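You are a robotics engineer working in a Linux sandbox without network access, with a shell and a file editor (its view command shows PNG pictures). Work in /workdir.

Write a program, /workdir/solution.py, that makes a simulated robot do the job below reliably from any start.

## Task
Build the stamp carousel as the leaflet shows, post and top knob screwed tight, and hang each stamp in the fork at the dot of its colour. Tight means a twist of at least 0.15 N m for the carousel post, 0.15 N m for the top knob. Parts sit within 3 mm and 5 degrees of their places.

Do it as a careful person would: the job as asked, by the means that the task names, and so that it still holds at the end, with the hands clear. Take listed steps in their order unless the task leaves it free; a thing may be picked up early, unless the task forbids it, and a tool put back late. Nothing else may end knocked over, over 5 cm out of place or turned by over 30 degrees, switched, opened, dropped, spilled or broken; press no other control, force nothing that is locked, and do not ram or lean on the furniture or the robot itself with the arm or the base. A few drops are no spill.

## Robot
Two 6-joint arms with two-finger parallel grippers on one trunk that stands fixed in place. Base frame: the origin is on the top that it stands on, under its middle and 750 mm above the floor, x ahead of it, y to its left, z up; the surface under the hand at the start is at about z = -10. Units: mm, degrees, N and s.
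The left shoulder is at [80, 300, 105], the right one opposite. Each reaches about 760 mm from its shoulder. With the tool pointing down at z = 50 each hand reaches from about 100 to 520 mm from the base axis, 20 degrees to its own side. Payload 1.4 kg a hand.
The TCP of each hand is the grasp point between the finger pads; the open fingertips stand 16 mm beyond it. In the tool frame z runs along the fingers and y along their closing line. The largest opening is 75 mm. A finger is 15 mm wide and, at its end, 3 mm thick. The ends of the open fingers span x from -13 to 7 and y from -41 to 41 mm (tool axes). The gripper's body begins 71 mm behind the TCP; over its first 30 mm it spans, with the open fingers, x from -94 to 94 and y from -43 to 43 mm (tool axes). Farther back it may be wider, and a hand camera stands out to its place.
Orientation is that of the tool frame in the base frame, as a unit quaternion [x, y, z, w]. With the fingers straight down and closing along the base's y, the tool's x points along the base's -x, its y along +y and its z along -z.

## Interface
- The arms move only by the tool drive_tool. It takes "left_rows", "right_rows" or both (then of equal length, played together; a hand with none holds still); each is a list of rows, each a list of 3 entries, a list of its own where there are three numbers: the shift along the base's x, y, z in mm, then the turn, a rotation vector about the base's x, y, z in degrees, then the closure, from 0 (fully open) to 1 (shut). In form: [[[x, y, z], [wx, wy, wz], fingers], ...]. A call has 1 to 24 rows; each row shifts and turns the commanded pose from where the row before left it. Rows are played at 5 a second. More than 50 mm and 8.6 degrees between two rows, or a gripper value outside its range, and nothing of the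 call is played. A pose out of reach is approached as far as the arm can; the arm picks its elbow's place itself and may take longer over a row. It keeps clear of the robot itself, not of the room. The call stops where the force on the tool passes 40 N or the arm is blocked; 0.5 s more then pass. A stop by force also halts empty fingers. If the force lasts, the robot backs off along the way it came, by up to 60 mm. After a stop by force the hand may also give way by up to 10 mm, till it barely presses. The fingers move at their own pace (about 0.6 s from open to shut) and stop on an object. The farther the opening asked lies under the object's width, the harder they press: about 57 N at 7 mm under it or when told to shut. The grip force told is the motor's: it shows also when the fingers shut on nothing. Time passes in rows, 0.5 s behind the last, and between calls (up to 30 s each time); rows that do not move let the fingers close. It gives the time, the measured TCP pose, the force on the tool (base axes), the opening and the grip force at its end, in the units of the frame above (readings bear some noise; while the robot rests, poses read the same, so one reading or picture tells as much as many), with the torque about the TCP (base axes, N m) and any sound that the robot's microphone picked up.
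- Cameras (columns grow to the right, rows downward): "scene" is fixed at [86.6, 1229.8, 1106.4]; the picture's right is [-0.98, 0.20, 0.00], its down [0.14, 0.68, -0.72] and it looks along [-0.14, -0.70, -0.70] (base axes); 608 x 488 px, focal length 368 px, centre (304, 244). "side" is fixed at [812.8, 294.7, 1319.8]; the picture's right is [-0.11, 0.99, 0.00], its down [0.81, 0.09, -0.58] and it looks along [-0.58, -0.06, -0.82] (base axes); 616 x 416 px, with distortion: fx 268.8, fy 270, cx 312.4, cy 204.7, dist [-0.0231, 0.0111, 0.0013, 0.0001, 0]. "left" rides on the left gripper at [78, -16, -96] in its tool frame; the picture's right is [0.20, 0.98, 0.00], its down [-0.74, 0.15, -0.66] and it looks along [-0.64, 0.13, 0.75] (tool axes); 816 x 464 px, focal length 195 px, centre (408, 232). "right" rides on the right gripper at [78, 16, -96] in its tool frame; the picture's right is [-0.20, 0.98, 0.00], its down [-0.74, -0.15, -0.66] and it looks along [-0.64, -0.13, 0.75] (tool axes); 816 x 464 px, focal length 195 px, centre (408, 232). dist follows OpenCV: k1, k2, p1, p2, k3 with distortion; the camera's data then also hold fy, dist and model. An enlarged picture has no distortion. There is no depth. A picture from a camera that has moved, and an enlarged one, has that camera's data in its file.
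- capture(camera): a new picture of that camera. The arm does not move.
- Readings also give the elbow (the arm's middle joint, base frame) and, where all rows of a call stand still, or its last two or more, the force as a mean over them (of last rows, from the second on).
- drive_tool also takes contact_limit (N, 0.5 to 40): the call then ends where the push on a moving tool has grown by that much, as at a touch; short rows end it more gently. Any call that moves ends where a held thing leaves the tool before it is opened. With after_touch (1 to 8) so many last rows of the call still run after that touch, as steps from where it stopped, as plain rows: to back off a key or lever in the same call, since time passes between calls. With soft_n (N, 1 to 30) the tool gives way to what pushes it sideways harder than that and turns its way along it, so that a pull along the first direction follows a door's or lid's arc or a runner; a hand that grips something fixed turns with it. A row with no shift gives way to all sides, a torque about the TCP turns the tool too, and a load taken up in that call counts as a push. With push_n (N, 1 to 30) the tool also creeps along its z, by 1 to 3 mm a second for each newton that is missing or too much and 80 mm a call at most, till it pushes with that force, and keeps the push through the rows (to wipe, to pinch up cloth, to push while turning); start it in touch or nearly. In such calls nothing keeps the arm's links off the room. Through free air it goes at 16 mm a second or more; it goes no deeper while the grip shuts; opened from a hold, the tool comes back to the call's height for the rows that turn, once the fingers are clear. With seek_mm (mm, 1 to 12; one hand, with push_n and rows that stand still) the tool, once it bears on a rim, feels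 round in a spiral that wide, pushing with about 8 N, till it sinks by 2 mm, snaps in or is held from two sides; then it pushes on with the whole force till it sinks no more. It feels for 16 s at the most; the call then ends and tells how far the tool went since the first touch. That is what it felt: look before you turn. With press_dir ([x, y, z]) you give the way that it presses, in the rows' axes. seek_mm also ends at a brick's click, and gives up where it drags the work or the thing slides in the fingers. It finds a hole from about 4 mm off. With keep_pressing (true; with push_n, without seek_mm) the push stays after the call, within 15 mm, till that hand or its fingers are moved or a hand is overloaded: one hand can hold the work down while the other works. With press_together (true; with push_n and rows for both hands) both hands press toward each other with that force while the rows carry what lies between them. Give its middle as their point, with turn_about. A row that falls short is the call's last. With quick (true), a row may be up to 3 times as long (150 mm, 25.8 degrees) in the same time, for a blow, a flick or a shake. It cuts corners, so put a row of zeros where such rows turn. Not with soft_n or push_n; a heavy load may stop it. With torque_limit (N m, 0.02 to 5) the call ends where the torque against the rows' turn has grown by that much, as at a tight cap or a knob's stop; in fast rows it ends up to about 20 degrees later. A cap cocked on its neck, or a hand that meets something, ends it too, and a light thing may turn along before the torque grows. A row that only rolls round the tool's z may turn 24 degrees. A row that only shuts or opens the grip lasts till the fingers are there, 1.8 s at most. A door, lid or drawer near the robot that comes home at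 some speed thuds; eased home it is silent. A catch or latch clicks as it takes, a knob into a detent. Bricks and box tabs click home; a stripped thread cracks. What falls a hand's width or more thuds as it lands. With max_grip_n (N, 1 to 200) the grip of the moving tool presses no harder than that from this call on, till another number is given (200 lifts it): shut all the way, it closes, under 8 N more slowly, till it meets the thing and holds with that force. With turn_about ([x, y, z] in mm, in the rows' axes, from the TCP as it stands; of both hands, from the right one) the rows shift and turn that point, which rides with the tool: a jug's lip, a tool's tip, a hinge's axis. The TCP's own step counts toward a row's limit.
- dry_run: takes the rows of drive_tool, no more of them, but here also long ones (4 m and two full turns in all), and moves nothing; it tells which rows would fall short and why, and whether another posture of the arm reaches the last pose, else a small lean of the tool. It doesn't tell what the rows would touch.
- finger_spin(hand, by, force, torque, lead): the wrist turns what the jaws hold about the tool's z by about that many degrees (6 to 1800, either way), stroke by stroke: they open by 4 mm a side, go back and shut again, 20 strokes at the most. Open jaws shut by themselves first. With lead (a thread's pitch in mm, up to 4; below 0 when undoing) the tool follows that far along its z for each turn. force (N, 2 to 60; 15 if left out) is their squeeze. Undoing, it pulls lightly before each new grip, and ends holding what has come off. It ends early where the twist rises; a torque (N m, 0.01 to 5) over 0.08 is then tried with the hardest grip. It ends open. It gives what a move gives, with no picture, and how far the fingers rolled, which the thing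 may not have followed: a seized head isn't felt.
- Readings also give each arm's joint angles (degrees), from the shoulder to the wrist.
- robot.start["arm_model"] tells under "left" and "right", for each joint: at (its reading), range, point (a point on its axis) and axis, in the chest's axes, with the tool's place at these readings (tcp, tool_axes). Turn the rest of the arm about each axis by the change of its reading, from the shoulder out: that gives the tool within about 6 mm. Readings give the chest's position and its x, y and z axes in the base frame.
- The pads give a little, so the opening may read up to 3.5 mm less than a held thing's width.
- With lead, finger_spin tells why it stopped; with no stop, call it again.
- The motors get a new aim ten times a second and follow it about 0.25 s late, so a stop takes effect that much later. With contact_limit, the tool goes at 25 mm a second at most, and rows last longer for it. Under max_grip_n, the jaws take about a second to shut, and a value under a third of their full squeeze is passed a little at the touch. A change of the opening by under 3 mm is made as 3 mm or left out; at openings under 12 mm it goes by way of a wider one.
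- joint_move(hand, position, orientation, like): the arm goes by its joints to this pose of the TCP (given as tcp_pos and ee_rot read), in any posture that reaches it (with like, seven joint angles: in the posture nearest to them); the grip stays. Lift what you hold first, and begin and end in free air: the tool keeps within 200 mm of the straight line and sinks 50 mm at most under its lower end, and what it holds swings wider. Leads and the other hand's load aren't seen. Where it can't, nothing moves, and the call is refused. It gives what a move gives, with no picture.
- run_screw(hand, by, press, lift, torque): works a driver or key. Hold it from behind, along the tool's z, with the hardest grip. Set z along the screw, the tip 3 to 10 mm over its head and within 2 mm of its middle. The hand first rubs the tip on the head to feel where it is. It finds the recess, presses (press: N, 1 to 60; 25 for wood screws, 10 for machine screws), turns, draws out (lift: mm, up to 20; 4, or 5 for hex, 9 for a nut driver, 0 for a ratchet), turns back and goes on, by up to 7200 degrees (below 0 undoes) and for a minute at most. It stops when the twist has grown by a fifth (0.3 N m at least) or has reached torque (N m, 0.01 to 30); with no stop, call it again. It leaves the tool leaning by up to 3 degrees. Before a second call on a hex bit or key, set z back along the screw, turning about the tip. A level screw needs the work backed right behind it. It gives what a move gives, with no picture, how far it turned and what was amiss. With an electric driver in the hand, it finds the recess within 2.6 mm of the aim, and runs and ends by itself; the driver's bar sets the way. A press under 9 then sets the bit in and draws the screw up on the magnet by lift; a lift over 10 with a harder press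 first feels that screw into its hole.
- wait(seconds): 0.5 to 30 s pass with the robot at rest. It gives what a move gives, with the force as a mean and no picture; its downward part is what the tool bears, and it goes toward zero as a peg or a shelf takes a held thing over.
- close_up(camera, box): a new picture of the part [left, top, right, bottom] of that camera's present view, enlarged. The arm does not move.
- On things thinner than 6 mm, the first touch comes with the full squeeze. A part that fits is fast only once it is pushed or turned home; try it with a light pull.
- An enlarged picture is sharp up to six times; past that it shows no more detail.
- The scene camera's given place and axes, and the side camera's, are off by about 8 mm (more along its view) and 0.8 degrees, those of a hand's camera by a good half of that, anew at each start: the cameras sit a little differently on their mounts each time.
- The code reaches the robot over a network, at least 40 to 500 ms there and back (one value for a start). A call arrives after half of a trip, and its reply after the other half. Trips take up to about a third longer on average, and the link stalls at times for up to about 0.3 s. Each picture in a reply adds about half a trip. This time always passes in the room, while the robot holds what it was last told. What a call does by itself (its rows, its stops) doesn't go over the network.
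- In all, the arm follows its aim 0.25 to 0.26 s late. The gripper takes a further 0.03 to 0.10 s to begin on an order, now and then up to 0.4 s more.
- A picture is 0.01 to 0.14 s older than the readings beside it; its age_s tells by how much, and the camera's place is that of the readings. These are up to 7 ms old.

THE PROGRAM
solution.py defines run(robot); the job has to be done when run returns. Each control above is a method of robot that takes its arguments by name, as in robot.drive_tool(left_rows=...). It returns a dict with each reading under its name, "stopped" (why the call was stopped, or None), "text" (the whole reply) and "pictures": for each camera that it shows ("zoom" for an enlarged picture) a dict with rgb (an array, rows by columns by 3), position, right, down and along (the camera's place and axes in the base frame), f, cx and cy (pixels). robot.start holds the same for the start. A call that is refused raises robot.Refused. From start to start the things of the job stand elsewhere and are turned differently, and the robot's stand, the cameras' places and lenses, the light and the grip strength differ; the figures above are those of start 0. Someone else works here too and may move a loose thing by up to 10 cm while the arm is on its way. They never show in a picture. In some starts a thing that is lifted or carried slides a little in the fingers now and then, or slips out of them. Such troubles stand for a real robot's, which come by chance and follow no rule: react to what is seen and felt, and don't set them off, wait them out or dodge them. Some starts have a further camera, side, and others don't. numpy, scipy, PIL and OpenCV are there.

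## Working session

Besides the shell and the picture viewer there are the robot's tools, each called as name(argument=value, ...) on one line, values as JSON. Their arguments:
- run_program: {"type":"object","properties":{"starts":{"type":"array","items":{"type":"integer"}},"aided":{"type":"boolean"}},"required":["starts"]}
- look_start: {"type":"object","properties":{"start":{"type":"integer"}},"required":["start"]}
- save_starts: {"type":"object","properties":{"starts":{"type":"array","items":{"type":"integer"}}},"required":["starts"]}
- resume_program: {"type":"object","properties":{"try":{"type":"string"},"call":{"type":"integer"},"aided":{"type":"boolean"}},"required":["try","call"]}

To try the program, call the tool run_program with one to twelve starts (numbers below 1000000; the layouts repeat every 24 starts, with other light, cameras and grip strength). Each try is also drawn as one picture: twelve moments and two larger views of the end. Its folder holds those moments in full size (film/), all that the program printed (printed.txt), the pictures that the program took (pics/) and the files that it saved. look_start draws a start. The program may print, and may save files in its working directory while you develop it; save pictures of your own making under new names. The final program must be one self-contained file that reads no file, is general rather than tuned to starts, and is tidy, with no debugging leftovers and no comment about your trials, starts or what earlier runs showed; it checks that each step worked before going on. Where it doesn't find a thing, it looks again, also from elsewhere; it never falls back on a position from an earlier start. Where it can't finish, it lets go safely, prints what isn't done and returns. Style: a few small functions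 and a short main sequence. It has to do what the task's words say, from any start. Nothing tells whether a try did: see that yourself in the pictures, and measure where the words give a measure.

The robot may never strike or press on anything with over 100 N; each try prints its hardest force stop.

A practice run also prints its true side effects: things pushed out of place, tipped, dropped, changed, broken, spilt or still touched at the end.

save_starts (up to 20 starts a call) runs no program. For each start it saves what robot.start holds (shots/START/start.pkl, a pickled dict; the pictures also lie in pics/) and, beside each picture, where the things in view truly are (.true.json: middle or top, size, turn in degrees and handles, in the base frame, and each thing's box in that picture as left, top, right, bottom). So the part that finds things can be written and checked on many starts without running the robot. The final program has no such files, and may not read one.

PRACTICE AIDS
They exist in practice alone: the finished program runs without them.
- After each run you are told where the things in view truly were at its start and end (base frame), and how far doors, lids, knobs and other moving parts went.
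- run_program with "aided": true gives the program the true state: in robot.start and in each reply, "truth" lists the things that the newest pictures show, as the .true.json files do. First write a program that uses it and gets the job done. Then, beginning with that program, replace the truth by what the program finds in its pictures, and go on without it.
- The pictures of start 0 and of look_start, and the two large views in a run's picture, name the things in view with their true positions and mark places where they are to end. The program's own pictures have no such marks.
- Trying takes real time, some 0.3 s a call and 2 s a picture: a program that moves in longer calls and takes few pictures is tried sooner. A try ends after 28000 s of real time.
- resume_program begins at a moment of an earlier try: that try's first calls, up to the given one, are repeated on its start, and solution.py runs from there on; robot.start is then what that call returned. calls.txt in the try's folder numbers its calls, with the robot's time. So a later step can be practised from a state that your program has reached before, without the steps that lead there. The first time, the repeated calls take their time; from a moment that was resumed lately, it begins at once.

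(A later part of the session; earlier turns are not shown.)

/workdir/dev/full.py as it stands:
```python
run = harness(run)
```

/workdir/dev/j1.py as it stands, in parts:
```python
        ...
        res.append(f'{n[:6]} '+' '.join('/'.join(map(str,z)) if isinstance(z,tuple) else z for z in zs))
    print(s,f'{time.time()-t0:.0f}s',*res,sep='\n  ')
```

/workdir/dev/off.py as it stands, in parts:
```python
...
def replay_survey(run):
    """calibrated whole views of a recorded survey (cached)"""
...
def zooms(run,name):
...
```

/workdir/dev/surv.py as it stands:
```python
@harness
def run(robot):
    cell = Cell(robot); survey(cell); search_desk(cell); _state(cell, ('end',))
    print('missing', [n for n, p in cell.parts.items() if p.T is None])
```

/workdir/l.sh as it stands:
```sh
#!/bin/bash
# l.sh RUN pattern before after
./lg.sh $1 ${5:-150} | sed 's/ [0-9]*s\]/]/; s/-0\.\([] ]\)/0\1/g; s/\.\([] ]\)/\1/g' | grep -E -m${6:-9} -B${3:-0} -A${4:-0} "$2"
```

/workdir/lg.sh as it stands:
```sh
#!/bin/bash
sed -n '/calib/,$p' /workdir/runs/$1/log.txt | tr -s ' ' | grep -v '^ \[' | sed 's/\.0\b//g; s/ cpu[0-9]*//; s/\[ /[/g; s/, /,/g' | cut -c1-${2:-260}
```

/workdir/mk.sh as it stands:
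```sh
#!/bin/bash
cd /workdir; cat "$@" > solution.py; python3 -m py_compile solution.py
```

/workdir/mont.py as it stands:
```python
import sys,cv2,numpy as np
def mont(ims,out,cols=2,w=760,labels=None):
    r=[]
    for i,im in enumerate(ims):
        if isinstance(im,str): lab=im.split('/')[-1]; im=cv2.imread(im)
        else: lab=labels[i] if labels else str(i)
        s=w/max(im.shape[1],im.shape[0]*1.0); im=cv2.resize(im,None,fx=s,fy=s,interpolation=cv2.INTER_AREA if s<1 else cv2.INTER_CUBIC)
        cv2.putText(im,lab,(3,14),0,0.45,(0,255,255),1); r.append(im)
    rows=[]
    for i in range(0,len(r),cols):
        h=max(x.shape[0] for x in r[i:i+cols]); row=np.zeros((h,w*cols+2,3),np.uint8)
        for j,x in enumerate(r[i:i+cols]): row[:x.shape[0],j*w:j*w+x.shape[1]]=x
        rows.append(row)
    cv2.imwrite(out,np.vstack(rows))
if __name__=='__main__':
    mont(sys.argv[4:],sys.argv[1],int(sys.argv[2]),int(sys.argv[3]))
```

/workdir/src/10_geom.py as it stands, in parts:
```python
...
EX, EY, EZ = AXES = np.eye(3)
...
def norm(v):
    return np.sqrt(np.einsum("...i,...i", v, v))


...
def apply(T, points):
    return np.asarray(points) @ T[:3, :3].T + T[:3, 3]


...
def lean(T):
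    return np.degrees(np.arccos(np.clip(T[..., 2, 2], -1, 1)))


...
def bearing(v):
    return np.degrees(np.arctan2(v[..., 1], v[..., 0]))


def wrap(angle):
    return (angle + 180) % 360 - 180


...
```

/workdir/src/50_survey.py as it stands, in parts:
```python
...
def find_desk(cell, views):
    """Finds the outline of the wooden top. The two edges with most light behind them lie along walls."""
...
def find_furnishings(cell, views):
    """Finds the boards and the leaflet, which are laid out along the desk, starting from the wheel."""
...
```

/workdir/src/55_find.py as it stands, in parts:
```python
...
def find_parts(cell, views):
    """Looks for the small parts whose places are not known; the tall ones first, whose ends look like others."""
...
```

```bash
cd /workdir/dev && cat > j3.py <<'E'
from off import *
import off
run=sys.argv[1];cell,views,T=replay_survey(run);cell.foot.mounted=True
t0=time.time();find_desk(cell,views);find_furnishings(cell,views);print('furn',time.time()-t0)
Z={n:zooms(run,n) for n in cell.parts if n not in('foot','wheel')};Z={n:z for n,z in Z.items() if z[0] and z[1]}
cur=[None]
def vp(cell,place):
    n=min(Z,key=lambda n:norm((Z[n][1]['at']-place)[:2]))
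    if norm((Z[n][1]['at']-place)[:2])<45:
        for v in Z[n][0]: cur[0]=v;yield None
off.viewpoints=vp;off.View=lambda *a:cur[0]
_e=off.examine;_t=off.try_pose;_l=off.label_vote;L=[];W=[]
def tp_(*a):r=_t(*a);L.append(r);return r
def lv(*a):r=_l(*a);W.append(round(float(r),2));return r
def ex(cell,part,place):
    L.clear();W.clear();t0=time.time();r=_e(cell,part,place);t=Z.get(part.name,(0,0))[1]
    print(part.name,place.round(),t and norm((t['at']-place)[:2]).round(),' '.join(f'{x[0]:.2f}/{lean(x[1]):.0f}' for x in sorted(L,key=lambda x:-x[0])[:5]),W,r is not None and t and f"err {(apply(r,part.height/2*EZ)-t['at']).round()} y{wrap(bearing(r[:3,0])-bearing(t['T'][:3,0])):.0f} lean {lean(r):.0f}/{t['tilt']}",f'{time.time()-t0:.0f}s');return r
off.examine=ex;off.try_pose=tp_;off.label_vote=lv
t0=time.time();find_parts(cell,views);print('find',time.time()-t0)
E
export OMP_NUM_THREADS=1; (python3 j3.py 020_start3 > /tmp/a.txt 2>&1 & python3 j3.py 020_start21 > /tmp/b.txt 2>&1; wait); cat /tmp/a.txt /tmp/b.txt
```

```text
furn 0.773888111114502
post [636. 147.  20.] 0.0 1.11/0 0.60/100 0.54/93 0.54/96 0.50/91 [] err [-4.  6.  2.] y134 lean 0/0 1s
red stamp [ 261. -107.   56.] 10.0 1.30/1 1.22/1 0.94/1 0.67/16 0.56/19 [-0.78, -0.83] err [-3.  0.  1.] y0 lean 1/0 1s
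blue stamp [311.  77.  56.] 5.0 1.15/15 0.97/19 0.96/19 0.90/19 0.86/0 [-0.0, -0.0, -0.0, 0.04, -0.4, -0.0] err [-4.  0. -0.] y-0 lean 15/16 3s
green stamp [ 307. -139.   56.] 5.0 1.48/1 1.47/1 1.25/1 0.78/17 0.68/17 [-0.52, -0.75] err [-4.  0. -0.] y-1 lean 1/0 1s
yellow stamp [230.  66.  56.] 4.0 1.52/0 1.35/0 1.27/1 0.78/20 0.77/20 [-0.65, -0.0] err [-1. -2. -4.] y1 lean 0/0 2s
purple stamp [184. -72.  56.] 10.0 1.13/17 1.08/16 1.02/17 0.81/1 0.74/0 [0.4, 0.0] err [-4.  2.  2.] y45 lean 17/17 1s
white stamp [470. 490.  12.] 571.0 0.45/97 0.41/96 0.40/100 0.40/105 0.39/91 [0.08, 0.34] False 2s
white stamp [353. -72.  56.] 4.0 1.48/1 1.46/1 1.42/1 1.41/1 1.20/1 [-0.0, -0.0, -0.0, -0.0, -0.0, -0.2] err [-4.  1.  1.] y-0 lean 1/0 4s
orange stamp [148.  55.  56.] 8.0 1.13/22 1.02/20 0.98/21 0.84/0 0.78/1 [-0.31, -0.0] err [-2. -0. -1.] y-2 lean 22/21 1s
black stamp [431. 550.  20.] 554.0  [] False 0s
black stamp [314.   2.  56.] 7.0 1.31/1 1.31/1 0.99/0 0.67/23 0.63/17 [0.39, 0.05] err [-0. -3. -2.] y1 lean 1/0 2s
knob [431. 550.  20.] 1.0  [] False 0s
knob [392. 497.  56.] 65.0  [] False 0s
knob [442. 115.  20.] 434.0  [] False 0s
knob [399. 108.  20.] 442.0  [] False 0s
knob [116. 200.  12.] 470.0  [] False 0s
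knob [442. 186.  20.] 363.0  [] False 0s
collar [477. 243.  12.] 4.0 1.78/0 1.21/39 1.15/39 0.96/96 0.95/85 [] err [ 4.  1. -5.] y110 lean 0/0 1s
spacer [470. 490.  12.] 6.0 1.95/0 1.15/85 1.15/85 1.14/95 [] err [-4.  1.  0.] y162 lean 0/0 0s
find 20.082417488098145
furn 0.8207986354827881
post [474. 474.  12.] 353.0 0.24/99 0.24/0 0.20/99 0.19/91 0.18/90 [] False 1s
post [586. 145.  20.] 6.0 1.19/0 0.61/91 0.57/97 0.53/97 0.49/98 [] err [ 1.  0. -0.] y138 lean 0/0 1s
red stamp [ 180. -143.   20.] 21.0 1.21/89 0.86/84 0.81/92 0.73/99 0.71/86 [-0.64, -0.99] err [1. 8. 8.] y1 lean 89/88 2s
blue stamp [319.  54.  56.] 3.0 1.47/1 1.28/1 1.28/1 0.77/21 0.71/22 [-1.08, -0.17] err [-0.  0.  1.] y-1 lean 1/0 1s
green stamp [ 255. -137.   56.] 10.0 1.45/1 1.45/1 1.21/1 0.68/22 0.67/18 [-1.22, -1.15] err [-1.  5.  4.] y1 lean 1/0 1s
yellow stamp [215.  35.  56.] 2.0 1.35/1 1.34/1 0.97/1 0.40/79 0.35/78 [-0.11, -0.19] err [0. 0. 2.] y-1 lean 1/0 1s
purple stamp [187. -16.  56.] 2.0 1.54/1 1.54/0 1.13/1 0.81/20 0.76/21 [-0.84, -0.72] err [-0.  3.  2.] y-1 lean 1/0 1s
white stamp [474. 474.  12.] 483.0 0.49/103 0.42/99 0.42/76 0.41/99 0.40/89 [-0.0, 0.0] False 2s
white stamp [386.   1.  56.] 3.0 1.53/1 1.53/1 1.05/1 0.81/19 0.70/22 [0.26, 0.0] err [-1.  3.  3.] y-0 lean 1/0 1s
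orange stamp [147.  29.  56.] 3.0 1.41/1 1.41/1 0.80/1 0.58/18 0.52/21 [-0.61, -0.0] err [-1. -2. -0.] y-0 lean 1/0 1s
black stamp [603. 449.  20.] 557.0 0.63/105 0.61/102 0.58/99 0.58/101 0.57/90 [-0.0, -0.0] False 3s
black stamp [286. -15.  56.] 7.0 1.31/1 1.30/0 1.11/1 0.61/17 0.60/20 [-0.81, -0.97] err [-3.  5.  6.] y-1 lean 1/0 2s
knob [603. 449.  20.] 11.0 1.60/1 1.05/94 1.03/24 1.02/94 0.99/24 [] err [ 0.  1. -2.] y-129 lean 1/0 1s
collar [419. 257.  12.] 3.0 1.95/0 1.07/32 1.00/30 0.99/30 0.94/95 [] err [-1.  0.  2.] y-15 lean 0/0 1s
spacer [474. 474.  12.] 7.0 1.95/0 1.15/97 1.14/82 1.12/97 [] err [-5. -5.  5.] y34 lean 0/0 0s
find 22.030300617218018
```

```bash
cd /workdir && ./mk.sh src/*.py dev/rec.py dev/aid.py dev/surv.py && python3 -c "import solution"
```

```text
(no output)
```

run_program(starts=[0,2,3,6,12,13,19,20], aided=true)

```text
start 0: the program ran to its end; ended at 187 s after 87 calls; force stops 0; side effects: none; picture: runs/024_start0/film.png
truly, at the start (base frame, mm): carousel foot middle [300.0, 230.0, 4.0], turned -134.0 degrees; brass collar middle [396.0, 276.0, -4.0], turned 67.0 degrees; red urgent stamp middle [132.0, -27.0, 26.0], turned -108.0 degrees; blue copy stamp middle [209.0, 176.0, 20.0], turned 16.0 degrees; green paid stamp middle [147.0, -95.0, 1.0], turned 121.0 degrees; yellow draft stamp middle [145.0, 152.0, 28.0], turned -140.0 degrees; purple filed stamp middle [126.0, 57.0, 28.0], turned -140.0 degrees; white sent stamp middle [284.0, 25.0, 28.0], turned -124.0 degrees; orange void stamp middle [73.0, 77.0, 28.0], turned -80.0 degrees; black checked stamp middle [280.0, 99.0, 20.0], turned -71.0 degrees; stamp wheel middle [558.0, 337.0, 8.0], turned -140.0 degrees; nylon spacer middle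 [423.0, 578.0, -5.0], turned -167.0 degrees; carousel post middle [517.0, 150.0, -1.0], turned 77.0 degrees; top knob middle [455.0, 474.0, 3.0], turned 128.0 degrees; carousel parts board middle [527.0, 346.0, 0.0], turned -140.0 degrees; carousel leaflet middle [522.0, -26.0, 123.0], turned -140.0 degrees
truly, at the end (base frame, mm): carousel foot middle [300.0, 230.0, 4.0], turned -134.0 degrees; brass collar middle [396.0, 276.0, -4.0], turned 67.0 degrees; red urgent stamp middle [132.0, -27.0, 26.0], turned -108.0 degrees; blue copy stamp middle [209.0, 176.0, 20.0], turned 16.0 degrees; green paid stamp middle [147.0, -95.0, 1.0], turned 121.0 degrees; yellow draft stamp middle [145.0, 152.0, 28.0], turned -140.0 degrees; purple filed stamp middle [126.0, 57.0, 28.0], turned -140.0 degrees; white sent stamp middle [284.0, 25.0, 28.0], turned -124.0 degrees; orange void stamp middle [73.0, 77.0, 28.0], turned -80.0 degrees; black checked stamp middle [280.0, 99.0, 20.0], turned -71.0 degrees; stamp wheel middle [558.0, 337.0, 8.0], turned -140.0 degrees; nylon spacer middle [423.0, 578.0, -5.0], turned -167.0 degrees; carousel post middle [517.0, 150.0, -1.0], turned 77.0 degrees; top knob middle [455.0, 474.0, 3.0], turned 128.0 degrees; carousel parts board middle [527.0, 346.0, 0.0], turned -140.0 degrees; carousel leaflet middle [522.0, -26.0, 123.0], turned -140.0 degrees
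missing []

start 2: the program ran to its end; ended at 319 s after 143 calls; force stops 0; side effects: none; picture: runs/024_start2/film.png
truly, at the start (base frame, mm): carousel foot middle [408.0, -111.0, 6.0], turned 75.0 degrees; brass collar middle [408.0, -2.0, -2.0], turned 70.0 degrees; red urgent stamp middle [402.0, -340.0, 30.0], turned -86.0 degrees; blue copy stamp middle [346.0, -268.0, 30.0], turned -112.0 degrees; green paid stamp middle [462.0, -336.0, 30.0], turned -86.0 degrees; yellow draft stamp middle [277.0, -272.0, 30.0], turned -86.0 degrees; purple filed stamp middle [386.0, -414.0, 4.0], turned 46.0 degrees; white sent stamp middle [457.0, -260.0, 30.0], turned -86.0 degrees; orange void stamp middle [174.0, -396.0, 22.0], turned -151.0 degrees; black checked stamp middle [397.0, -264.0, 30.0], turned -86.0 degrees; stamp wheel middle [374.0, 170.0, 10.0], turned -86.0 degrees; nylon spacer middle [77.0, 155.0, -3.0], turned -94.0 degrees; carousel post middle [507.0, 32.0, 1.0], turned -20.0 degrees; top knob middle [167.0, 253.0, 5.0], turned 65.0 degrees; stamp board middle [369.0, -304.0, -4.0], turned -86.0 degrees; carousel parts board middle [349.0, 151.0, 2.0], turned -86.0 degrees
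truly, at the end (base frame, mm): carousel foot middle [408.0, -111.0, 6.0], turned 75.0 degrees; brass collar middle [408.0, -2.0, -2.0], turned 70.0 degrees; red urgent stamp middle [402.0, -340.0, 30.0], turned -86.0 degrees; blue copy stamp middle [346.0, -268.0, 30.0], turned -112.0 degrees; green paid stamp middle [462.0, -336.0, 30.0], turned -86.0 degrees; yellow draft stamp middle [277.0, -272.0, 30.0], turned -86.0 degrees; purple filed stamp middle [386.0, -414.0, 4.0], turned 46.0 degrees; white sent stamp middle [457.0, -260.0, 30.0], turned -86.0 degrees; orange void stamp middle [174.0, -396.0, 22.0], turned -151.0 degrees; black checked stamp middle [397.0, -264.0, 30.0], turned -86.0 degrees; stamp wheel middle [374.0, 170.0, 10.0], turned -86.0 degrees; nylon spacer middle [77.0, 155.0, -3.0], turned -94.0 degrees; carousel post middle [507.0, 32.0, 1.0], turned -20.0 degrees; top knob middle [167.0, 253.0, 5.0], turned 65.0 degrees; stamp board middle [369.0, -304.0, -4.0], turned -86.0 degrees; carousel parts board middle [349.0, 151.0, 2.0], turned -86.0 degrees
missing []

start 3: the program ran to its end; ended at 188 s after 96 calls; force stops 0; side effects: none; picture: runs/024_start3/film.png
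truly, at the start (base frame, mm): carousel foot middle [395.0, 155.0, 8.0], turned 43.0 degrees; brass collar middle [455.0, 247.0, 0.0], turned -110.0 degrees; red urgent stamp middle [237.0, -94.0, 32.0], turned -125.0 degrees; blue copy stamp middle [284.0, 76.0, 29.0], turned -156.0 degrees; green paid stamp middle [285.0, -130.0, 32.0], turned -107.0 degrees; yellow draft stamp middle [209.0, 71.0, 32.0], turned -132.0 degrees; purple filed stamp middle [166.0, -61.0, 29.0], turned -164.0 degrees; white sent stamp middle [330.0, -64.0, 32.0], turned -55.0 degrees; orange void stamp middle [131.0, 54.0, 30.0], turned -21.0 degrees; black checked stamp middle [290.0, 13.0, 32.0], turned 57.0 degrees; stamp wheel middle [624.0, 292.0, 12.0], turned -134.0 degrees; nylon spacer middle [447.0, 499.0, -1.0], turned -162.0 degrees; carousel post middle [611.0, 154.0, 53.0], turned -134.0 degrees; top knob middle [403.0, 554.0, 7.0], turned -179.0 degrees; carousel parts board middle [593.0, 297.0, 4.0], turned -134.0 degrees; stamp board middle [251.0, -17.0, -2.0], turned -132.0 degrees
truly, at the end (base frame, mm): carousel foot middle [395.0, 155.0, 8.0], turned 43.0 degrees; brass collar middle [455.0, 247.0, 0.0], turned -110.0 degrees; red urgent stamp middle [237.0, -94.0, 32.0], turned -125.0 degrees; blue copy stamp middle [284.0, 76.0, 29.0], turned -156.0 degrees; green paid stamp middle [285.0, -130.0, 32.0], turned -107.0 degrees; yellow draft stamp middle [209.0, 71.0, 32.0], turned -132.0 degrees; purple filed stamp middle [166.0, -61.0, 29.0], turned -164.0 degrees; white sent stamp middle [330.0, -64.0, 32.0], turned -55.0 degrees; orange void stamp middle [131.0, 54.0, 30.0], turned -21.0 degrees; black checked stamp middle [290.0, 13.0, 32.0],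 turned 57.0 degrees; stamp wheel middle [624.0, 292.0, 12.0], turned -134.0 degrees; nylon spacer middle [447.0, 499.0, -1.0], turned -162.0 degrees; carousel post middle [611.0, 154.0, 53.0], turned -134.0 degrees; top knob middle [403.0, 554.0, 7.0], turned -179.0 degrees; stamp board middle [251.0, -17.0, -2.0], turned -132.0 degrees; carousel parts board middle [593.0, 297.0, 4.0], turned -134.0 degrees
missing []

start 6: the program ran to its end; ended at 243 s after 128 calls; force stops 0; side effects: none; picture: runs/024_start6/film.png
truly, at the start (base frame, mm): carousel foot middle [381.0, -17.0, 14.0], turned 46.0 degrees; brass collar middle [431.0, 128.0, 11.0], turned 5.0 degrees; red urgent stamp middle [351.0, -245.0, 38.0], turned -94.0 degrees; blue copy stamp middle [297.0, -164.0, 38.0], turned -94.0 degrees; green paid stamp middle [429.0, -240.0, 38.0], turned 102.0 degrees; yellow draft stamp middle [237.0, -160.0, 38.0], turned -94.0 degrees; purple filed stamp middle [301.0, -277.0, 38.0], turned -173.0 degrees; white sent stamp middle [439.0, -182.0, 38.0], turned 97.0 degrees; orange void stamp middle [145.0, -213.0, 30.0], turned 6.0 degrees; black checked stamp middle [344.0, -172.0, 38.0], turned 120.0 degrees; stamp wheel middle [407.0, 271.0, 17.0], turned -97.0 degrees; nylon spacer middle [280.0, 276.0, 13.0], turned -153.0 degrees; carousel post middle [479.0, 154.0, 59.0], turned -97.0 degrees; top knob middle [161.0, 383.0, 12.0], turned -51.0 degrees; carousel parts board middle [379.0, 256.0, 9.0], turned -97.0 degrees; stamp board middle [324.0, -204.0, 4.0], turned -94.0 degrees
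truly, at the end (base frame, mm): carousel foot middle [381.0, -17.0, 14.0], turned 46.0 degrees; brass collar middle [431.0, 128.0, 11.0], turned 5.0 degrees; red urgent stamp middle [351.0, -245.0, 38.0], turned -94.0 degrees; blue copy stamp middle [297.0, -164.0, 38.0], turned -94.0 degrees; green paid stamp middle [429.0, -240.0, 38.0], turned 102.0 degrees; yellow draft stamp middle [237.0, -160.0, 38.0], turned -94.0 degrees; purple filed stamp middle [301.0, -277.0, 38.0], turned -173.0 degrees; white sent stamp middle [439.0, -182.0, 38.0], turned 97.0 degrees; orange void stamp middle [145.0, -213.0, 30.0], turned 6.0 degrees; black checked stamp middle [344.0, -172.0, 38.0], turned 120.0 degrees; stamp wheel middle [407.0, 271.0, 17.0], turned -97.0 degrees; nylon spacer middle [280.0, 276.0, 13.0], turned -153.0 degrees; carousel post middle [479.0, 154.0, 59.0], turned -97.0 degrees; top knob middle [161.0, 383.0, 12.0], turned -51.0 degrees; carousel parts board middle [379.0, 256.0, 9.0], turned -97.0 degrees; stamp board middle [324.0, -204.0, 4.0], turned -94.0 degrees
missing []

start 12: the program ran to its end; ended at 278 s after 142 calls; force stops 0; side effects: none; picture: runs/024_start12/film.png
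truly, at the start (base frame, mm): carousel foot middle [373.0, 113.0, 10.0], turned -59.0 degrees; brass collar middle [418.0, 327.0, 9.0], turned -147.0 degrees; red urgent stamp middle [174.0, -28.0, 34.0], turned -141.0 degrees; blue copy stamp middle [224.0, 86.0, 34.0], turned 26.0 degrees; green paid stamp middle [212.0, -74.0, 34.0], turned -141.0 degrees; yellow draft stamp middle [157.0, 113.0, 34.0], turned -141.0 degrees; purple filed stamp middle [136.0, 18.0, 34.0], turned -141.0 degrees; white sent stamp middle [338.0, 14.0, 7.0], turned 144.0 degrees; orange void stamp middle [-4.0, 96.0, 26.0], turned 158.0 degrees; black checked stamp middle [210.0, 15.0, 34.0], turned 53.0 degrees; stamp wheel middle [572.0, 270.0, 13.0], turned -147.0 degrees; nylon spacer middle [498.0, 380.0, 8.0], turned -147.0 degrees; carousel post middle [528.0, 139.0, 54.0], turned -147.0 degrees; top knob middle [449.0, 462.0, 8.0], turned 171.0 degrees; carousel parts board middle [542.0, 282.0, 5.0], turned -147.0 degrees; carousel leaflet middle [539.0, -63.0, 128.0], turned -141.0 degrees
truly, at the end (base frame, mm): carousel foot middle [373.0, 113.0, 10.0], turned -59.0 degrees; brass collar middle [418.0, 327.0, 9.0], turned -147.0 degrees; red urgent stamp middle [174.0, -28.0, 34.0], turned -141.0 degrees; blue copy stamp middle [224.0, 86.0, 34.0], turned 26.0 degrees; green paid stamp middle [212.0, -74.0, 34.0], turned -141.0 degrees; yellow draft stamp middle [157.0, 113.0, 34.0], turned -141.0 degrees; purple filed stamp middle [136.0, 18.0, 34.0], turned -141.0 degrees; white sent stamp middle [338.0, 14.0, 7.0], turned 144.0 degrees; orange void stamp middle [-4.0, 96.0, 26.0], turned 158.0 degrees; black checked stamp middle [210.0, 15.0, 34.0], turned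 53.0 degrees; stamp wheel middle [572.0, 270.0, 13.0], turned -147.0 degrees; nylon spacer middle [498.0, 380.0, 8.0], turned -147.0 degrees; carousel post middle [528.0, 139.0, 54.0], turned -147.0 degrees; top knob middle [449.0, 462.0, 8.0], turned 171.0 degrees; carousel leaflet middle [539.0, -63.0, 128.0], turned -141.0 degrees; carousel parts board middle [542.0, 282.0, 5.0], turned -147.0 degrees
missing []

start 13: the program ran to its end; ended at 188 s after 84 calls; force stops 0; side effects: none; picture: runs/024_start13/film.png
truly, at the start (base frame, mm): carousel foot middle [400.0, 151.0, 14.0], turned -143.0 degrees; brass collar middle [503.0, 214.0, 13.0], turned 38.0 degrees; red urgent stamp middle [211.0, -51.0, 38.0], turned -138.0 degrees; blue copy stamp middle [227.0, 44.0, 38.0], turned -138.0 degrees; green paid stamp middle [233.0, -127.0, 38.0], turned 119.0 degrees; yellow draft stamp middle [272.0, 116.0, 30.0], turned 123.0 degrees; purple filed stamp middle [171.0, -7.0, 38.0], turned -138.0 degrees; white sent stamp middle [369.0, -5.0, 11.0], turned -71.0 degrees; orange void stamp middle [130.0, 38.0, 38.0], turned -138.0 degrees; black checked stamp middle [309.0, 70.0, 30.0], turned -155.0 degrees; stamp wheel middle [595.0, 285.0, 17.0], turned -138.0 degrees; nylon spacer middle [481.0, 363.0, 12.0], turned -138.0 degrees; carousel post middle [547.0, 114.0, 12.0], turned 20.0 degrees; top knob middle [465.0, 448.0, 12.0], turned -134.0 degrees; carousel parts board middle [564.0, 293.0, 9.0], turned -138.0 degrees; stamp board middle [219.0, -4.0, 4.0], turned -138.0 degrees
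truly, at the end (base frame, mm): carousel foot middle [400.0, 151.0, 14.0], turned -143.0 degrees; brass collar middle [503.0, 214.0, 13.0], turned 38.0 degrees; red urgent stamp middle [211.0, -51.0, 38.0], turned -138.0 degrees; blue copy stamp middle [227.0, 44.0, 38.0], turned -138.0 degrees; green paid stamp middle [233.0, -127.0, 38.0], turned 119.0 degrees; yellow draft stamp middle [272.0, 116.0, 30.0], turned 123.0 degrees; purple filed stamp middle [171.0, -7.0, 38.0], turned -138.0 degrees; white sent stamp middle [369.0, -5.0, 11.0], turned -71.0 degrees; orange void stamp middle [130.0, 38.0, 38.0], turned -138.0 degrees; black checked stamp middle [309.0, 70.0, 30.0], turned -155.0 degrees; stamp wheel middle [595.0, 285.0, 17.0], turned -138.0 degrees; nylon spacer middle [481.0, 363.0, 12.0], turned -138.0 degrees; carousel post middle [547.0, 114.0, 12.0], turned 20.0 degrees; top knob middle [465.0, 448.0, 12.0], turned -134.0 degrees; carousel parts board middle [564.0, 293.0, 9.0], turned -138.0 degrees; stamp board middle [219.0, -4.0, 4.0], turned -138.0 degrees
missing []

start 19: the program ran to its end; ended at 313 s after 150 calls; force stops 0; side effects: none; picture: runs/024_start19/film.png
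truly, at the start (base frame, mm): carousel foot middle [255.0, -125.0, 6.0], turned 123.0 degrees; brass collar middle [162.0, 61.0, 5.0], turned -92.0 degrees; red urgent stamp middle [319.0, -400.0, 22.0], turned 4.0 degrees; blue copy stamp middle [263.0, -287.0, 30.0], turned -27.0 degrees; green paid stamp middle [364.0, -348.0, 30.0], turned -85.0 degrees; yellow draft stamp middle [178.0, -287.0, 30.0], turned -85.0 degrees; purple filed stamp middle [244.0, -358.0, 30.0], turned -85.0 degrees; white sent stamp middle [381.0, -245.0, 30.0], turned 77.0 degrees; orange void stamp middle [204.0, -447.0, 3.0], turned -161.0 degrees; black checked stamp middle [322.0, -253.0, 30.0], turned 21.0 degrees; stamp wheel middle [296.0, 155.0, 9.0], turned -92.0 degrees; nylon spacer middle [157.0, 149.0, 4.0], turned -39.0 degrees; carousel post middle [379.0, 44.0, 50.0], turned -92.0 degrees; top knob middle [147.0, 228.0, 12.0], turned 127.0 degrees; stamp board middle [271.0, -317.0, -4.0], turned -85.0 degrees; carousel parts board middle [270.0, 137.0, 1.0], turned -92.0 degrees
truly, at the end (base frame, mm): carousel foot middle [255.0, -125.0, 6.0], turned 123.0 degrees; brass collar middle [162.0, 61.0, 5.0], turned -92.0 degrees; red urgent stamp middle [319.0, -400.0, 22.0], turned 4.0 degrees; blue copy stamp middle [263.0, -287.0, 30.0], turned -27.0 degrees; green paid stamp middle [364.0, -348.0, 30.0], turned -85.0 degrees; yellow draft stamp middle [178.0, -287.0, 30.0], turned -85.0 degrees; purple filed stamp middle [244.0, -358.0, 30.0], turned -85.0 degrees; white sent stamp middle [381.0, -245.0, 30.0], turned 77.0 degrees; orange void stamp middle [204.0, -447.0, 3.0], turned -161.0 degrees; black checked stamp middle [322.0, -253.0, 30.0], turned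 21.0 degrees; stamp wheel middle [296.0, 155.0, 9.0], turned -92.0 degrees; nylon spacer middle [157.0, 149.0, 4.0], turned -39.0 degrees; carousel post middle [379.0, 44.0, 50.0], turned -92.0 degrees; top knob middle [147.0, 228.0, 12.0], turned 127.0 degrees; carousel parts board middle [270.0, 137.0, 1.0], turned -92.0 degrees; stamp board middle [271.0, -317.0, -4.0], turned -85.0 degrees
missing []

start 20: the program ran to its end; ended at 214 s after 100 calls; force stops 0; side effects: none; picture: runs/024_start20/film.png
truly, at the start (base frame, mm): carousel foot middle [304.0, 177.0, 9.0], turned 140.0 degrees; brass collar middle [384.0, 295.0, 8.0], turned 73.0 degrees; red urgent stamp middle [163.0, -37.0, 33.0], turned -10.0 degrees; blue copy stamp middle [182.0, 78.0, 33.0], turned -137.0 degrees; green paid stamp middle [207.0, -62.0, 33.0], turned -137.0 degrees; yellow draft stamp middle [141.0, 122.0, 33.0], turned -137.0 degrees; purple filed stamp middle [85.0, -45.0, 6.0], turned -21.0 degrees; white sent stamp middle [298.0, 24.0, 31.0], turned -172.0 degrees; orange void stamp middle [-46.0, 160.0, 25.0], turned -24.0 degrees; black checked stamp middle [250.0, 117.0, 11.0], turned -12.0 degrees; stamp wheel middle [536.0, 307.0, 12.0], turned -136.0 degrees; nylon spacer middle [457.0, 509.0, 0.0], turned -118.0 degrees; carousel post middle [518.0, 170.0, 54.0], turned -136.0 degrees; top knob middle [503.0, 447.0, 15.0], turned -127.0 degrees; carousel parts board middle [505.0, 313.0, 4.0], turned -136.0 degrees; carousel leaflet middle [531.0, -29.0, 127.0], turned -139.0 degrees
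truly, at the end (base frame, mm): carousel foot middle [304.0, 177.0, 9.0], turned 140.0 degrees; brass collar middle [384.0, 295.0, 8.0], turned 73.0 degrees; red urgent stamp middle [163.0, -37.0, 33.0], turned -10.0 degrees; blue copy stamp middle [182.0, 78.0, 33.0], turned -137.0 degrees; green paid stamp middle [207.0, -62.0, 33.0], turned -137.0 degrees; yellow draft stamp middle [141.0, 122.0, 33.0], turned -137.0 degrees; purple filed stamp middle [85.0, -45.0, 6.0], turned -21.0 degrees; white sent stamp middle [298.0, 24.0, 31.0], turned -172.0 degrees; orange void stamp middle [-46.0, 160.0, 25.0], turned -24.0 degrees; black checked stamp middle [250.0, 117.0, 11.0], turned -12.0 degrees; stamp wheel middle [536.0, 307.0, 12.0], turned -136.0 degrees; nylon spacer middle [457.0, 509.0, 0.0], turned -118.0 degrees; carousel post middle [518.0, 170.0, 54.0], turned -136.0 degrees; top knob middle [503.0, 447.0, 15.0], turned -127.0 degrees; carousel parts board middle [505.0, 313.0, 4.0], turned -136.0 degrees; carousel leaflet middle [531.0, -29.0, 127.0], turned -139.0 degrees
missing []
```

```bash
cd /workdir && for s in 0 2 3 6 12 13 19 20; do echo "== $s"; ./l.sh 024_start$s '\] examine|tried|TROUBLE' 0 0 170 99 | sed 's/ stamp//; s/^\[[0-9]*\] //; s/examine //' | awk '/^tried/{printf " | %s %s %s %s", $2,$3,$4,$5; next}{printf "\n%s", $0}'; echo; tail -1 runs/024_start$s/log.txt; done
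```

```text
== 0

post [490 151 12] off 16 FOUND err [-1 -3 1] y-0 t97 lean 97 votes [] | 1.52/97 0.91/93 0.82/97 0.80/91
--
red [115 -33 56] off 7 FOUND err [1 1 1] y-2 t19 lean 18 votes [0.33,0,0,0.32] | 0.95/18 0.94/19 0.87/18 0.75/0
-- | 1.06/18 0.97/18 0.95/18 0.75/1
--
blue [197 173 56] off 2 FOUND err [0 0 1] y0 t0 lean 1 votes [0.13,0.23] | 1.48/1 1.48/1 1.20/0 0.82/21
--
green [116 -104 20] off 20 FOUND err [2 1 2] y-0 t88 lean 90 votes [-1.07,-1.27] | 1.36/90 1.34/88 1.12/82 0.87/100
--
yellow [131 150 56] off 2 FOUND err [1 0 0] y0 t0 lean 0 votes [-0.67,-0] | 1.62/0 1.51/1 1.21/0 0.82/19
--
purple [116 52 56] off 4 FOUND err [0 -1 1] y0 t0 lean 0 votes [0,-0.78] | 1.49/0 1.46/0 1.06/1 0.86/22
--
white [276 17 56] off 7 FOUND err [1 0 2] y1 t0 lean 1 votes [-0.7,-0.13] | 1.59/1 1.50/1 1.18/1 0.84/19
--
orange [61 78 56] off 2 FOUND err [1 0 2] y0 t0 lean 1 votes [-0.09,-0.13] | 1.49/1 1.49/1 1.09/1 0.68/15
--
black [446 474 20] off 417 no votes [0.16,-0] | 0.63/103 0.63/0 0.62/100 0.62/0
--
black [268 96 56] off 2 FOUND err [1 -2 -2] y-0 t0 lean 0 votes [-0.35,-0.06] | 1.45/0 1.16/1 1.05/0 0.69/20
--
knob [446 474 20] off 3 FOUND err [0 -1 1] y-0 t0 lean 1 votes [] | 1.65/1 1.20/61 1.20/22 1.18/22
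--
collar [383 270 12] off 4 FOUND err [0 0 0] y-0 t0 lean 0 votes [] | 2.00/0 1.03/98 1.01/87 0.96/85
--
spacer [409 573 12] off 4 FOUND err [1 0 0] y0 t0 lean 0 votes [] | 2.02/0 1.12/95 1.06/96 0.84/91
[87 186s cpu26] END
== 2

post [85 147 12] off 447 no votes [] | 0.41/0 0.39/92 0.31/97 0.30/90
--
post [514 31 12] off 5 FOUND err [7 3 -7] y-0 t97 lean 92 votes [] | 0.87/93 0.83/95 0.82/98 0.69/92
-- | 0.92/92 0.81/96 0.75/100 0.67/96
-- | 1.07/92 0.81/96 0.80/100 0.67/92
--
red [415 -351 56] off 7 FOUND err [-4 0 1] y-1 t0 lean 0 votes [-0.32,-0.41] | 1.39/0 1.32/1 1.09/1 0.62/14
--
blue [355 -275 56] off 2 FOUND err [-4 1 1] y0 t0 lean 1 votes [-0.02,-0.73] | 1.37/1 1.34/1 1.02/0 0.65/16
--
green [475 -342 56] off 3 FOUND err [-4 1 3] y-1 t0 lean 0 votes [-0.49,-0.43] | 1.43/0 1.33/1 1.05/1 0.68/22
--
yellow [285 -280 56] off 3 FOUND err [-6 1 2] y-0 t0 lean 0 votes [-0.45,-0.51] | 1.51/0 1.49/0 1.20/0 0.64/17
--
purple [405 -427 20] off 12 FOUND err [-4 1 3] y-1 t93 lean 94 votes [0.43,0.53] | 1.18/94 1.08/92 0.89/92 0.82/81
--
white [85 147 12] off 562 no votes [0.51,0.36] | 0.60/92 0.51/74 0.46/95 0.40/104
--
white [470 -272 56] off 8 FOUND err [-4 1 1] y-0 t0 lean 1 votes [-0.69,0] | 1.34/1 1.18/1 0.93/1 0.74/20
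--
orange [178 -403 56] off 6 FOUND err [-6 3 1] y-1 t0 lean 1 votes [-0.17,-0.26] | 1.45/1 1.44/1 1.04/0 
--
black [173 248 20] off 568 no votes [0.02,0] | 0.78/0 0.77/1 0.77/0 0.71/20
--
black [410 -276 56] off 8 FOUND err [-4 0 1] y-1 t0 lean 1 votes [-0.03,-0.13] | 1.37/1 1.28/1 1.12/1 0.67/19
--
knob [173 248 20] off 2 FOUND err [-2 5 0] y-0 t0 lean 0 votes [] | 1.57/0 1.08/170 1.07/58 1.07/170
--
collar [411 -6 12] off 6 FOUND err [-2 2 2] y-0 t0 lean 0 votes [] | 1.94/0 1.02/96 1.01/97 0.76/93
--
spacer [85 147 12] off 1 FOUND err [-1 6 0] y0 t0 lean 0 votes [] | 1.84/0 0.79/82 0.78/83 0.75/96
[143 318s cpu34] END
== 3

post [464 487 12] off 378 no votes [] | 0.30/0 0.28/99 0.24/99 0.24/90
--
post [630 149 20] off 4 FOUND err [-2 1 -4] y0 t0 lean 1 votes [] | 1.37/1 0.70/91 0.67/98 0.60/100
--
red [254 -106 56] off 10 FOUND err [0 0 -8] y0 t0 lean 1 votes [-0.7,-0] | 1.35/1 1.35/1 1.02/0 0.57/17
--
blue [309 79 56] off 7 FOUND err [-1 -2 -9] y1 t16 lean 15 votes [-0.76,-0,-0,-0.11] | 1.03/15 1.02/15 0.93/16 0.60/1
-- | 1.14/15 0.93/18 0.70/21 0.63/1
--
green [308 -137 56] off 4 FOUND err [-1 2 -9] y-1 t0 lean 1 votes [0,-0.72] | 1.38/1 1.22/0 1.22/1 0.68/21
--
yellow [228 67 56] off 3 FOUND err [3 0 -6] y-0 t0 lean 1 votes [-0.69,-0.13] | 1.41/1 1.26/1 0.99/1 0.61/17
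--
purple [180 -68 56] off 9 FOUND err [1 1 -7] y-0 t17 lean 16 votes [0.04,0.86,0.86,0] | 1.01/17 0.90/15 0.87/17 0.67/0
-- | 1.28/16 0.89/16 0.88/17 0.60/0
--
white [467 490 12] off 570 no votes [0,-0.4] | 0.37/104 0.36/0 0.36/99 0.36/104
--
white [353 -77 56] off 9 FOUND err [-4 1 -4] y-1 t0 lean 1 votes [0,-0.71] | 1.42/1 1.42/1 1.03/1 0.75/20
--
orange [143 59 56] off 12 FOUND err [-3 0 -5] y-0 t21 lean 21 votes [-0.02,-0.11] | 1.20/21 1.15/20 0.96/20 0.64/1
--
black [428 550 20] off 553 no votes [-0.13,0] | 0.52/1 0.50/0 0.50/0 0.50/103
--
black [313 4 56] off 6 FOUND err [-2 0 -6] y-0 t0 lean 1 votes [0.12,0.18] | 1.41/1 1.40/1 1.04/1 0.63/19
--
knob [428 550 20] off 0 FOUND err [0 1 -6] y0 t0 lean 1 votes [] | 1.52/1 1.09/61 1.04/60 0.97/60
--
collar [474 239 12] off 6 FOUND err [-1 -1 -3] y0 t0 lean 0 votes [] | 1.92/0 0.92/97 0.89/98 0.88/32
--
spacer [467 490 12] off 6 FOUND err [1 0 -7] y0 t0 lean 0 votes [] | 1.94/0 1.06/104 0.72/88 0.71/89
[96 187s cpu27] END
== 6

post [479 149 20] off 4 FOUND err [1 2 0] y0 t0 lean 1 votes [] | 1.34/1 0.49/88 0.45/93 0.42/98
--
red [352 -251 56] off 5 FOUND err [-5 0 1] y-1 t0 lean 0 votes [-0.68,-0.26] | 1.43/0 1.32/0 1.13/1 0.61/15
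--
blue [299 -171 56] off 4 FOUND err [-2 -1 -1] y-1 t0 lean 0 votes [-0.59,-0.18] | 1.49/0 1.34/1 1.13/0 0.74/19
--
green [433 -243 56] off 1 FOUND err [-4 -2 0] y-1 t0 lean 0 votes [0.23,0.15] | 1.52/0 1.52/0 1.08/0 0.74/15
--
yellow [239 -165 56] off 3 FOUND err [-3 2 -1] y-1 t0 lean 1 votes [-0.66,-0.21] | 1.48/1 1.40/1 1.17/1 0.74/18
--
purple [304 -281 56] off 2 FOUND err [-2 0 -4] y-0 t0 lean 0 votes [-0.41,-0.11] | 1.40/0 1.32/0 1.10/1 0.67/19
--
white [285 273 20] off 484 no votes [0.56,0.55] | 0.53/80 0.50/80 0.43/96 0.41/0
--
white [443 -189 56] off 4 FOUND err [-5 -2 1] y-1 t0 lean 1 votes [0.26,0] | 1.40/1 1.30/1 1.27/1 0.69/19
--
orange [150 -212 56] off 5 FOUND err [-3 1 -3] y-1 t0 lean 1 votes [0.04,0.51] | 1.52/1 1.50/1 1.14/0 0.79/20
--
black [164 384 20] off 589 no votes [-0,0.25] | 0.65/1 0.65/0 0.63/0 0.51/102
--
black [349 -175 56] off 1 FOUND err [-2 0 -3] y-0 t0 lean 0 votes [0.25,0.14] | 1.50/0 1.44/1 1.28/1 0.72/15
--
knob [164 384 20] off 5 FOUND err [0 3 0] y0 t0 lean 0 votes [] | 1.40/0 1.04/59 1.04/58 1.00/60
--
collar [432 124 12] off 3 FOUND err [0 1 2] y-0 t30 lean 30 votes [] | 1.76/30 1.75/30 1.74/30 0.85/102
--
spacer [285 273 20] off 2 FOUND err [1 3 1] y0 t0 lean 0 votes [] | 1.93/0 1.06/81 0.94/81 0.83/84
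[128 243s cpu29] END
== 12

post [528 141 20] off 4 no votes [] | 0.80/0 0.60/92 0.58/95 0.54/90
--
post [504 381 12] off 244 no votes [] | 0.51/98 0.45/0 0.43/96 0.40/97
--
post [355 29 12] off 208 no votes [] | 0.66/99 0.60/100 0.56/91 0.51/89
--
post [447 457 20] off 330 no votes [] | 0.34/0 0.33/90 0.33/96 0.32/94
--
post [36 193 12] off 499 no votes [] | 0.57/98 0.53/95 0.49/92 0.49/98
--
post [100 194 12] off 435 no votes [] | 0.57/91 0.50/97 0.50/96 0.48/90
--
red [175 -37 56] off 7 FOUND err [-3 5 1] y0 t0 lean 0 votes [-0.25,-0.62] | 1.49/0 1.44/0 1.08/0 0.64/15
--
blue [228 79 56] off 5 FOUND err [-1 2 3] y-0 t0 lean 1 votes [0.04,0.3] | 1.42/1 1.41/1 1.21/1 0.66/19
--
green [217 -79 56] off 4 FOUND err [-3 2 1] y0 t0 lean 1 votes [-0.27,-0.66] | 1.47/1 1.47/1 1.03/1 0.66/16
--
yellow [160 114 56] off 3 FOUND err [-1 2 1] y-0 t0 lean 1 votes [-0.76,-0] | 1.53/1 1.41/1 1.21/1 0.83/19
--
purple [137 17 56] off 3 FOUND err [-2 3 0] y0 t0 lean 1 votes [-0.65,-0.14] | 1.54/1 1.41/1 1.17/0 0.72/19
--
white [355 29 20] off 20 FOUND err [-2 -1 1] y-1 t88 lean 91 votes [0.45,0.54] | 1.23/91 1.17/91 1.00/85 0.76/102
--
orange [2 93 56] off 2 FOUND err [0 5 3] y-0 t0 lean 1 votes [0.71,0] | 1.55/1 1.55/1 1.45/1 
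--
black [451 460 20] off 506 no votes [-0,0.26] | 0.59/1 0.58/1 0.58/0 0.51/101
--
black [215 10 56] off 4 FOUND err [-3 2 3] y-1 t0 lean 1 votes [0.01,0.3] | 1.42/1 1.42/1 1.06/1 0.41/78
--
knob [451 460 20] off 1 FOUND err [1 -1 0] y-0 t0 lean 1 votes [] | 1.68/1 1.09/59 1.09/62 0.95/58
--
collar [425 328 12] off 4 FOUND err [0 0 3] y0 t0 lean 0 votes [] | 1.94/0 1.03/94 1.01/88 0.75/93
--
spacer [508 384 12] off 8 FOUND err [-2 1 3] y0 t0 lean 0 votes [] | 1.80/0 0.86/82 0.86/84 0.81/82
--
post [528 141 20] off 4 FOUND err [-1 -1 2] y0 t0 lean 0 votes [] | 0.81/0 0.56/90 0.53/99 0.53/95
-- | 1.12/0 0.59/99 0.54/99 0.54/90
[142 278s cpu37] END
== 13

post [517 97 20] off 34 FOUND err [-2 -1 2] y0 t91 lean 90 votes [] | 1.44/90 1.05/97 0.71/99 0.66/91
--
red [209 -62 56] off 8 FOUND err [-3 1 3] y-0 t0 lean 1 votes [-0.36,-0.42] | 1.44/1 1.43/1 1.11/1 0.73/21
--
blue [228 36 56] off 4 FOUND err [-2 1 1] y-0 t0 lean 0 votes [-0.71,-0] | 1.58/0 1.56/0 1.19/1 0.80/18
--
green [234 -134 56] off 3 FOUND err [-3 1 1] y0 t0 lean 1 votes [0.07,0.63] | 1.62/1 1.40/1 1.28/0 0.86/19
--
yellow [274 112 56] off 1 FOUND err [-1 0 1] y0 t0 lean 0 votes [0.03,0.23] | 1.56/0 1.55/0 1.32/0 0.81/19
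--
purple [169 -11 56] off 4 FOUND err [-3 2 -1] y-0 t0 lean 0 votes [-0.67,-0.05] | 1.54/0 1.54/0 1.20/0 0.82/20
--
white [382 1 20] off 14 FOUND err [-3 0 1] y-1 t88 lean 89 votes [-1.09,-1.24] | 1.26/89 1.00/99 0.97/82 0.95/102
--
orange [129 34 56] off 3 FOUND err [-2 2 2] y-1 t0 lean 1 votes [-0.44,-0.4] | 1.52/1 1.52/1 1.20/1 0.74/19
--
black [463 447 20] off 409 no votes [-0,0.26] | 0.64/1 0.60/0 0.59/0 0.59/91
--
black [307 68 56] off 3 FOUND err [-1 0 0] y-0 t0 lean 1 votes [-0.24,-0.16] | 1.44/1 1.21/1 1.19/1 0.75/20
--
knob [463 447 20] off 1 FOUND err [-1 0 0] y0 t0 lean 1 votes [] | 1.67/1 1.09/61 1.06/62 0.95/86
--
collar [508 211 12] off 5 FOUND err [-1 0 2] y-0 t0 lean 0 votes [] | 1.93/0 1.02/96 1.02/39 1.00/35
--
spacer [473 361 20] off 7 FOUND err [-2 2 4] y0 t0 lean 0 votes [] | 2.01/0 1.15/97 1.06/97 1.05/86
[84 187s cpu27] END
== 19

post [381 50 12] off 7 no votes [] | 0.80/0 0.58/90 0.52/92 0.49/98
-- | 0.80/0 0.58/98 0.50/89 0.49/90
--
post [151 155 12] off 249 no votes [] | 0.47/0 0.45/100 0.44/91 0.42/92
--
post [141 230 20] off 297 no votes [] | 0.50/92 0.49/0 0.46/97 0.45/90
--
post [376 50 56] off 4 FOUND err [-1 3 3] y0 t0 lean 0 votes [] | 1.04/0   
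-- | 1.07/0   
--
red [316 -395 56] off 5 FOUND err [-3 -2 0] y-0 t0 lean 1 votes [0,0.16] | 1.35/1 1.21/1 1.03/1 0.70/21
--
blue [261 -285 56] off 2 FOUND err [-2 0 0] y-0 t0 lean 0 votes [0,-0.2] | 1.49/0 1.48/0 1.08/1 0.86/19
--
green [366 -350 56] off 5 FOUND err [-2 0 0] y-1 t0 lean 0 votes [-0,-0.73] | 1.49/0 1.33/0 1.19/1 0.92/20
--
yellow [176 -290 56] off 4 FOUND err [-4 2 2] y-1 t0 lean 1 votes [-0.41,-0.05] | 1.34/1 1.17/1 1.15/0 0.69/15
--
purple [246 -360 56] off 3 FOUND err [-5 1 1] y-1 t0 lean 0 votes [-0.06,-0.75] | 1.46/0 1.36/0 1.16/0 0.75/18
--
white [151 155 12] off 459 no votes [0,0.2] | 0.52/0 0.49/105 0.49/0 0.48/0
--
white [381 -245 56] off 3 FOUND err [-1 1 1] y-0 t0 lean 1 votes [0.2,0.13] | 1.39/1 1.39/1 1.00/1 0.60/21
--
orange [211 -460 20] off 14 FOUND err [-4 1 3] y-0 t88 lean 85 votes [-0.91,-1.12] | 1.14/85 1.13/85 1.10/85 0.95/95
--
black [141 235 20] off 519 no votes [0.04,-0,-0,0,0.06,-0] | 0.82/19 0.82/19 0.78/1 0.76/20
-- | 0.85/21 0.80/0 0.79/22 0.75/0
-- | 0.92/19 0.91/20 0.91/0 0.89/20
--
black [321 -255 56] off 4 FOUND err [-1 1 3] y-0 t0 lean 1 votes [0,0.22] | 1.33/1 1.24/1 1.18/1 0.73/19
--
knob [141 235 20] off 7 FOUND err [1 4 3] y-0 t0 lean 1 votes [] | 1.47/1 1.32/23 1.29/23 1.28/22
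--
collar [156 65 12] off 4 FOUND err [0 3 2] y0 t0 lean 0 votes [] | 1.91/0 1.10/93 1.03/87 0.77/87
--
spacer [151 155 12] off 6 FOUND err [-3 4 5] y0 t0 lean 1 votes [] | 1.80/1 0.87/35 0.85/35 0.76/88
[150 312s cpu41] END
== 20

post [447 505 12] off 343 no votes [] | 0.39/100 0.31/97 0.31/90 0.30/92
--
post [511 170 20] off 3 FOUND err [-2 -1 1] y0 t0 lean 1 votes [] | 1.20/1 0.58/98 0.56/91 0.52/88
--
red [158 -46 56] off 7 FOUND err [-3 2 2] y-0 t0 lean 0 votes [-0.26,-0] | 1.51/0 1.48/0 1.02/0 0.61/19
--
blue [178 74 56] off 3 FOUND err [-1 1 -1] y-0 t0 lean 1 votes [-0.37,-0.55] | 1.52/1 1.51/1 1.11/1 0.78/17
--
green [200 -69 56] off 6 FOUND err [-2 1 0] y-1 t0 lean 0 votes [-0.2,0.15] | 1.45/0 1.44/0 1.11/0 0.75/18
--
yellow [134 122 56] off 3 FOUND err [0 1 0] y-1 t0 lean 0 votes [-0.66,-0] | 1.57/0 1.57/0 1.24/0 0.79/19
--
purple [73 -63 20] off 19 FOUND err [-1 3 3] y1 t88 lean 91 votes [0.54,0.42] | 1.38/91 1.38/91 1.09/85 1.03/91
--
white [450 501 12] off 503 no votes [0.28,0.39] | 0.51/82 0.48/102 0.44/95 0.42/75
--
white [296 27 56] off 4 FOUND err [-4 -2 4] y24 t22 lean 22 votes [-0.64,0] | 1.16/22 1.14/22 0.95/21 0.77/1
--
orange [-49 158 56] off 2 FOUND err [-1 4 0] y0 t0 lean 0 votes [-0.2,-0] | 1.42/0 1.34/0 1.31/0 
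--
black [508 453 20] off 427 no votes [0.23,0] | 0.57/1 0.56/102 0.56/100 0.54/73
--
black [457 420 56] off 370 no votes [-0,-0.33] | 0.36/23 0.35/0 0.34/19 0.32/0
--
black [543 98 20] off 298 no votes [-0.02,0.08] | 0.77/1 0.74/0 0.71/0 0.68/89
--
black [247 131 20] off 15 FOUND err [-1 -3 3] y0 t76 lean 76 votes [-1.04,-0.59] | 1.27/76 0.96/80 0.85/102 0.78/93
--
knob [508 453 20] off 12 FOUND err [-1 -1 2] y0 t0 lean 1 votes [] | 1.57/1 1.16/27 1.13/26 1.11/27
--
collar [385 299 12] off 7 FOUND err [-1 -1 3] y-0 t0 lean 0 votes [] | 1.95/0 1.11/84 1.09/84 1.04/39
--
spacer [450 501 12] off 7 FOUND err [1 -1 0] y0 t0 lean 0 votes [] | 2.00/0 1.10/96 1.06/96 0.87/95
[100 213s cpu32] END
```

```bash
cd /workdir && ls runs/024_start12/fits | grep post | head -3; ls runs/024_start12/fits | grep post | tail -4; ls runs/024_start19/fits | grep post | head -4;  ls runs/024_start2/fits | grep post;  ls runs/024_start20/fits | grep white; python3 mont.py /tmp/m.png 3 620 $(ls runs/024_start12/fits/*post* | head -2) $(ls runs/024_start12/fits/*post* | tail -1) $(ls runs/024_start19/fits/*post* | head -2) $(ls runs/024_start2/fits/*post* | sed -n '3p;4p') $(ls runs/024_start20/fits/*white* | tail -2)
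```

```text
019a_post_0.80.jpg
020a_post_0.80.jpg
021a_post_0.51.jpg
055a_post_0.81.jpg
056a_post_0.81.jpg
057a_post_1.12.jpg
058a_post_1.12.jpg
029a_post_0.80.jpg
030a_post_0.80.jpg
031a_post_0.80.jpg
032a_post_0.80.jpg
029a_post_0.41.jpg
030a_post_0.41.jpg
031a_post_0.87.jpg
032a_post_0.87.jpg
033a_post_0.92.jpg
034a_post_0.92.jpg
035a_post_1.07.jpg
036a_post_1.07.jpg
028a_white_0.51.jpg
029a_white_0.51.jpg
030a_white_1.16.jpg
031a_white_1.16.jpg
```

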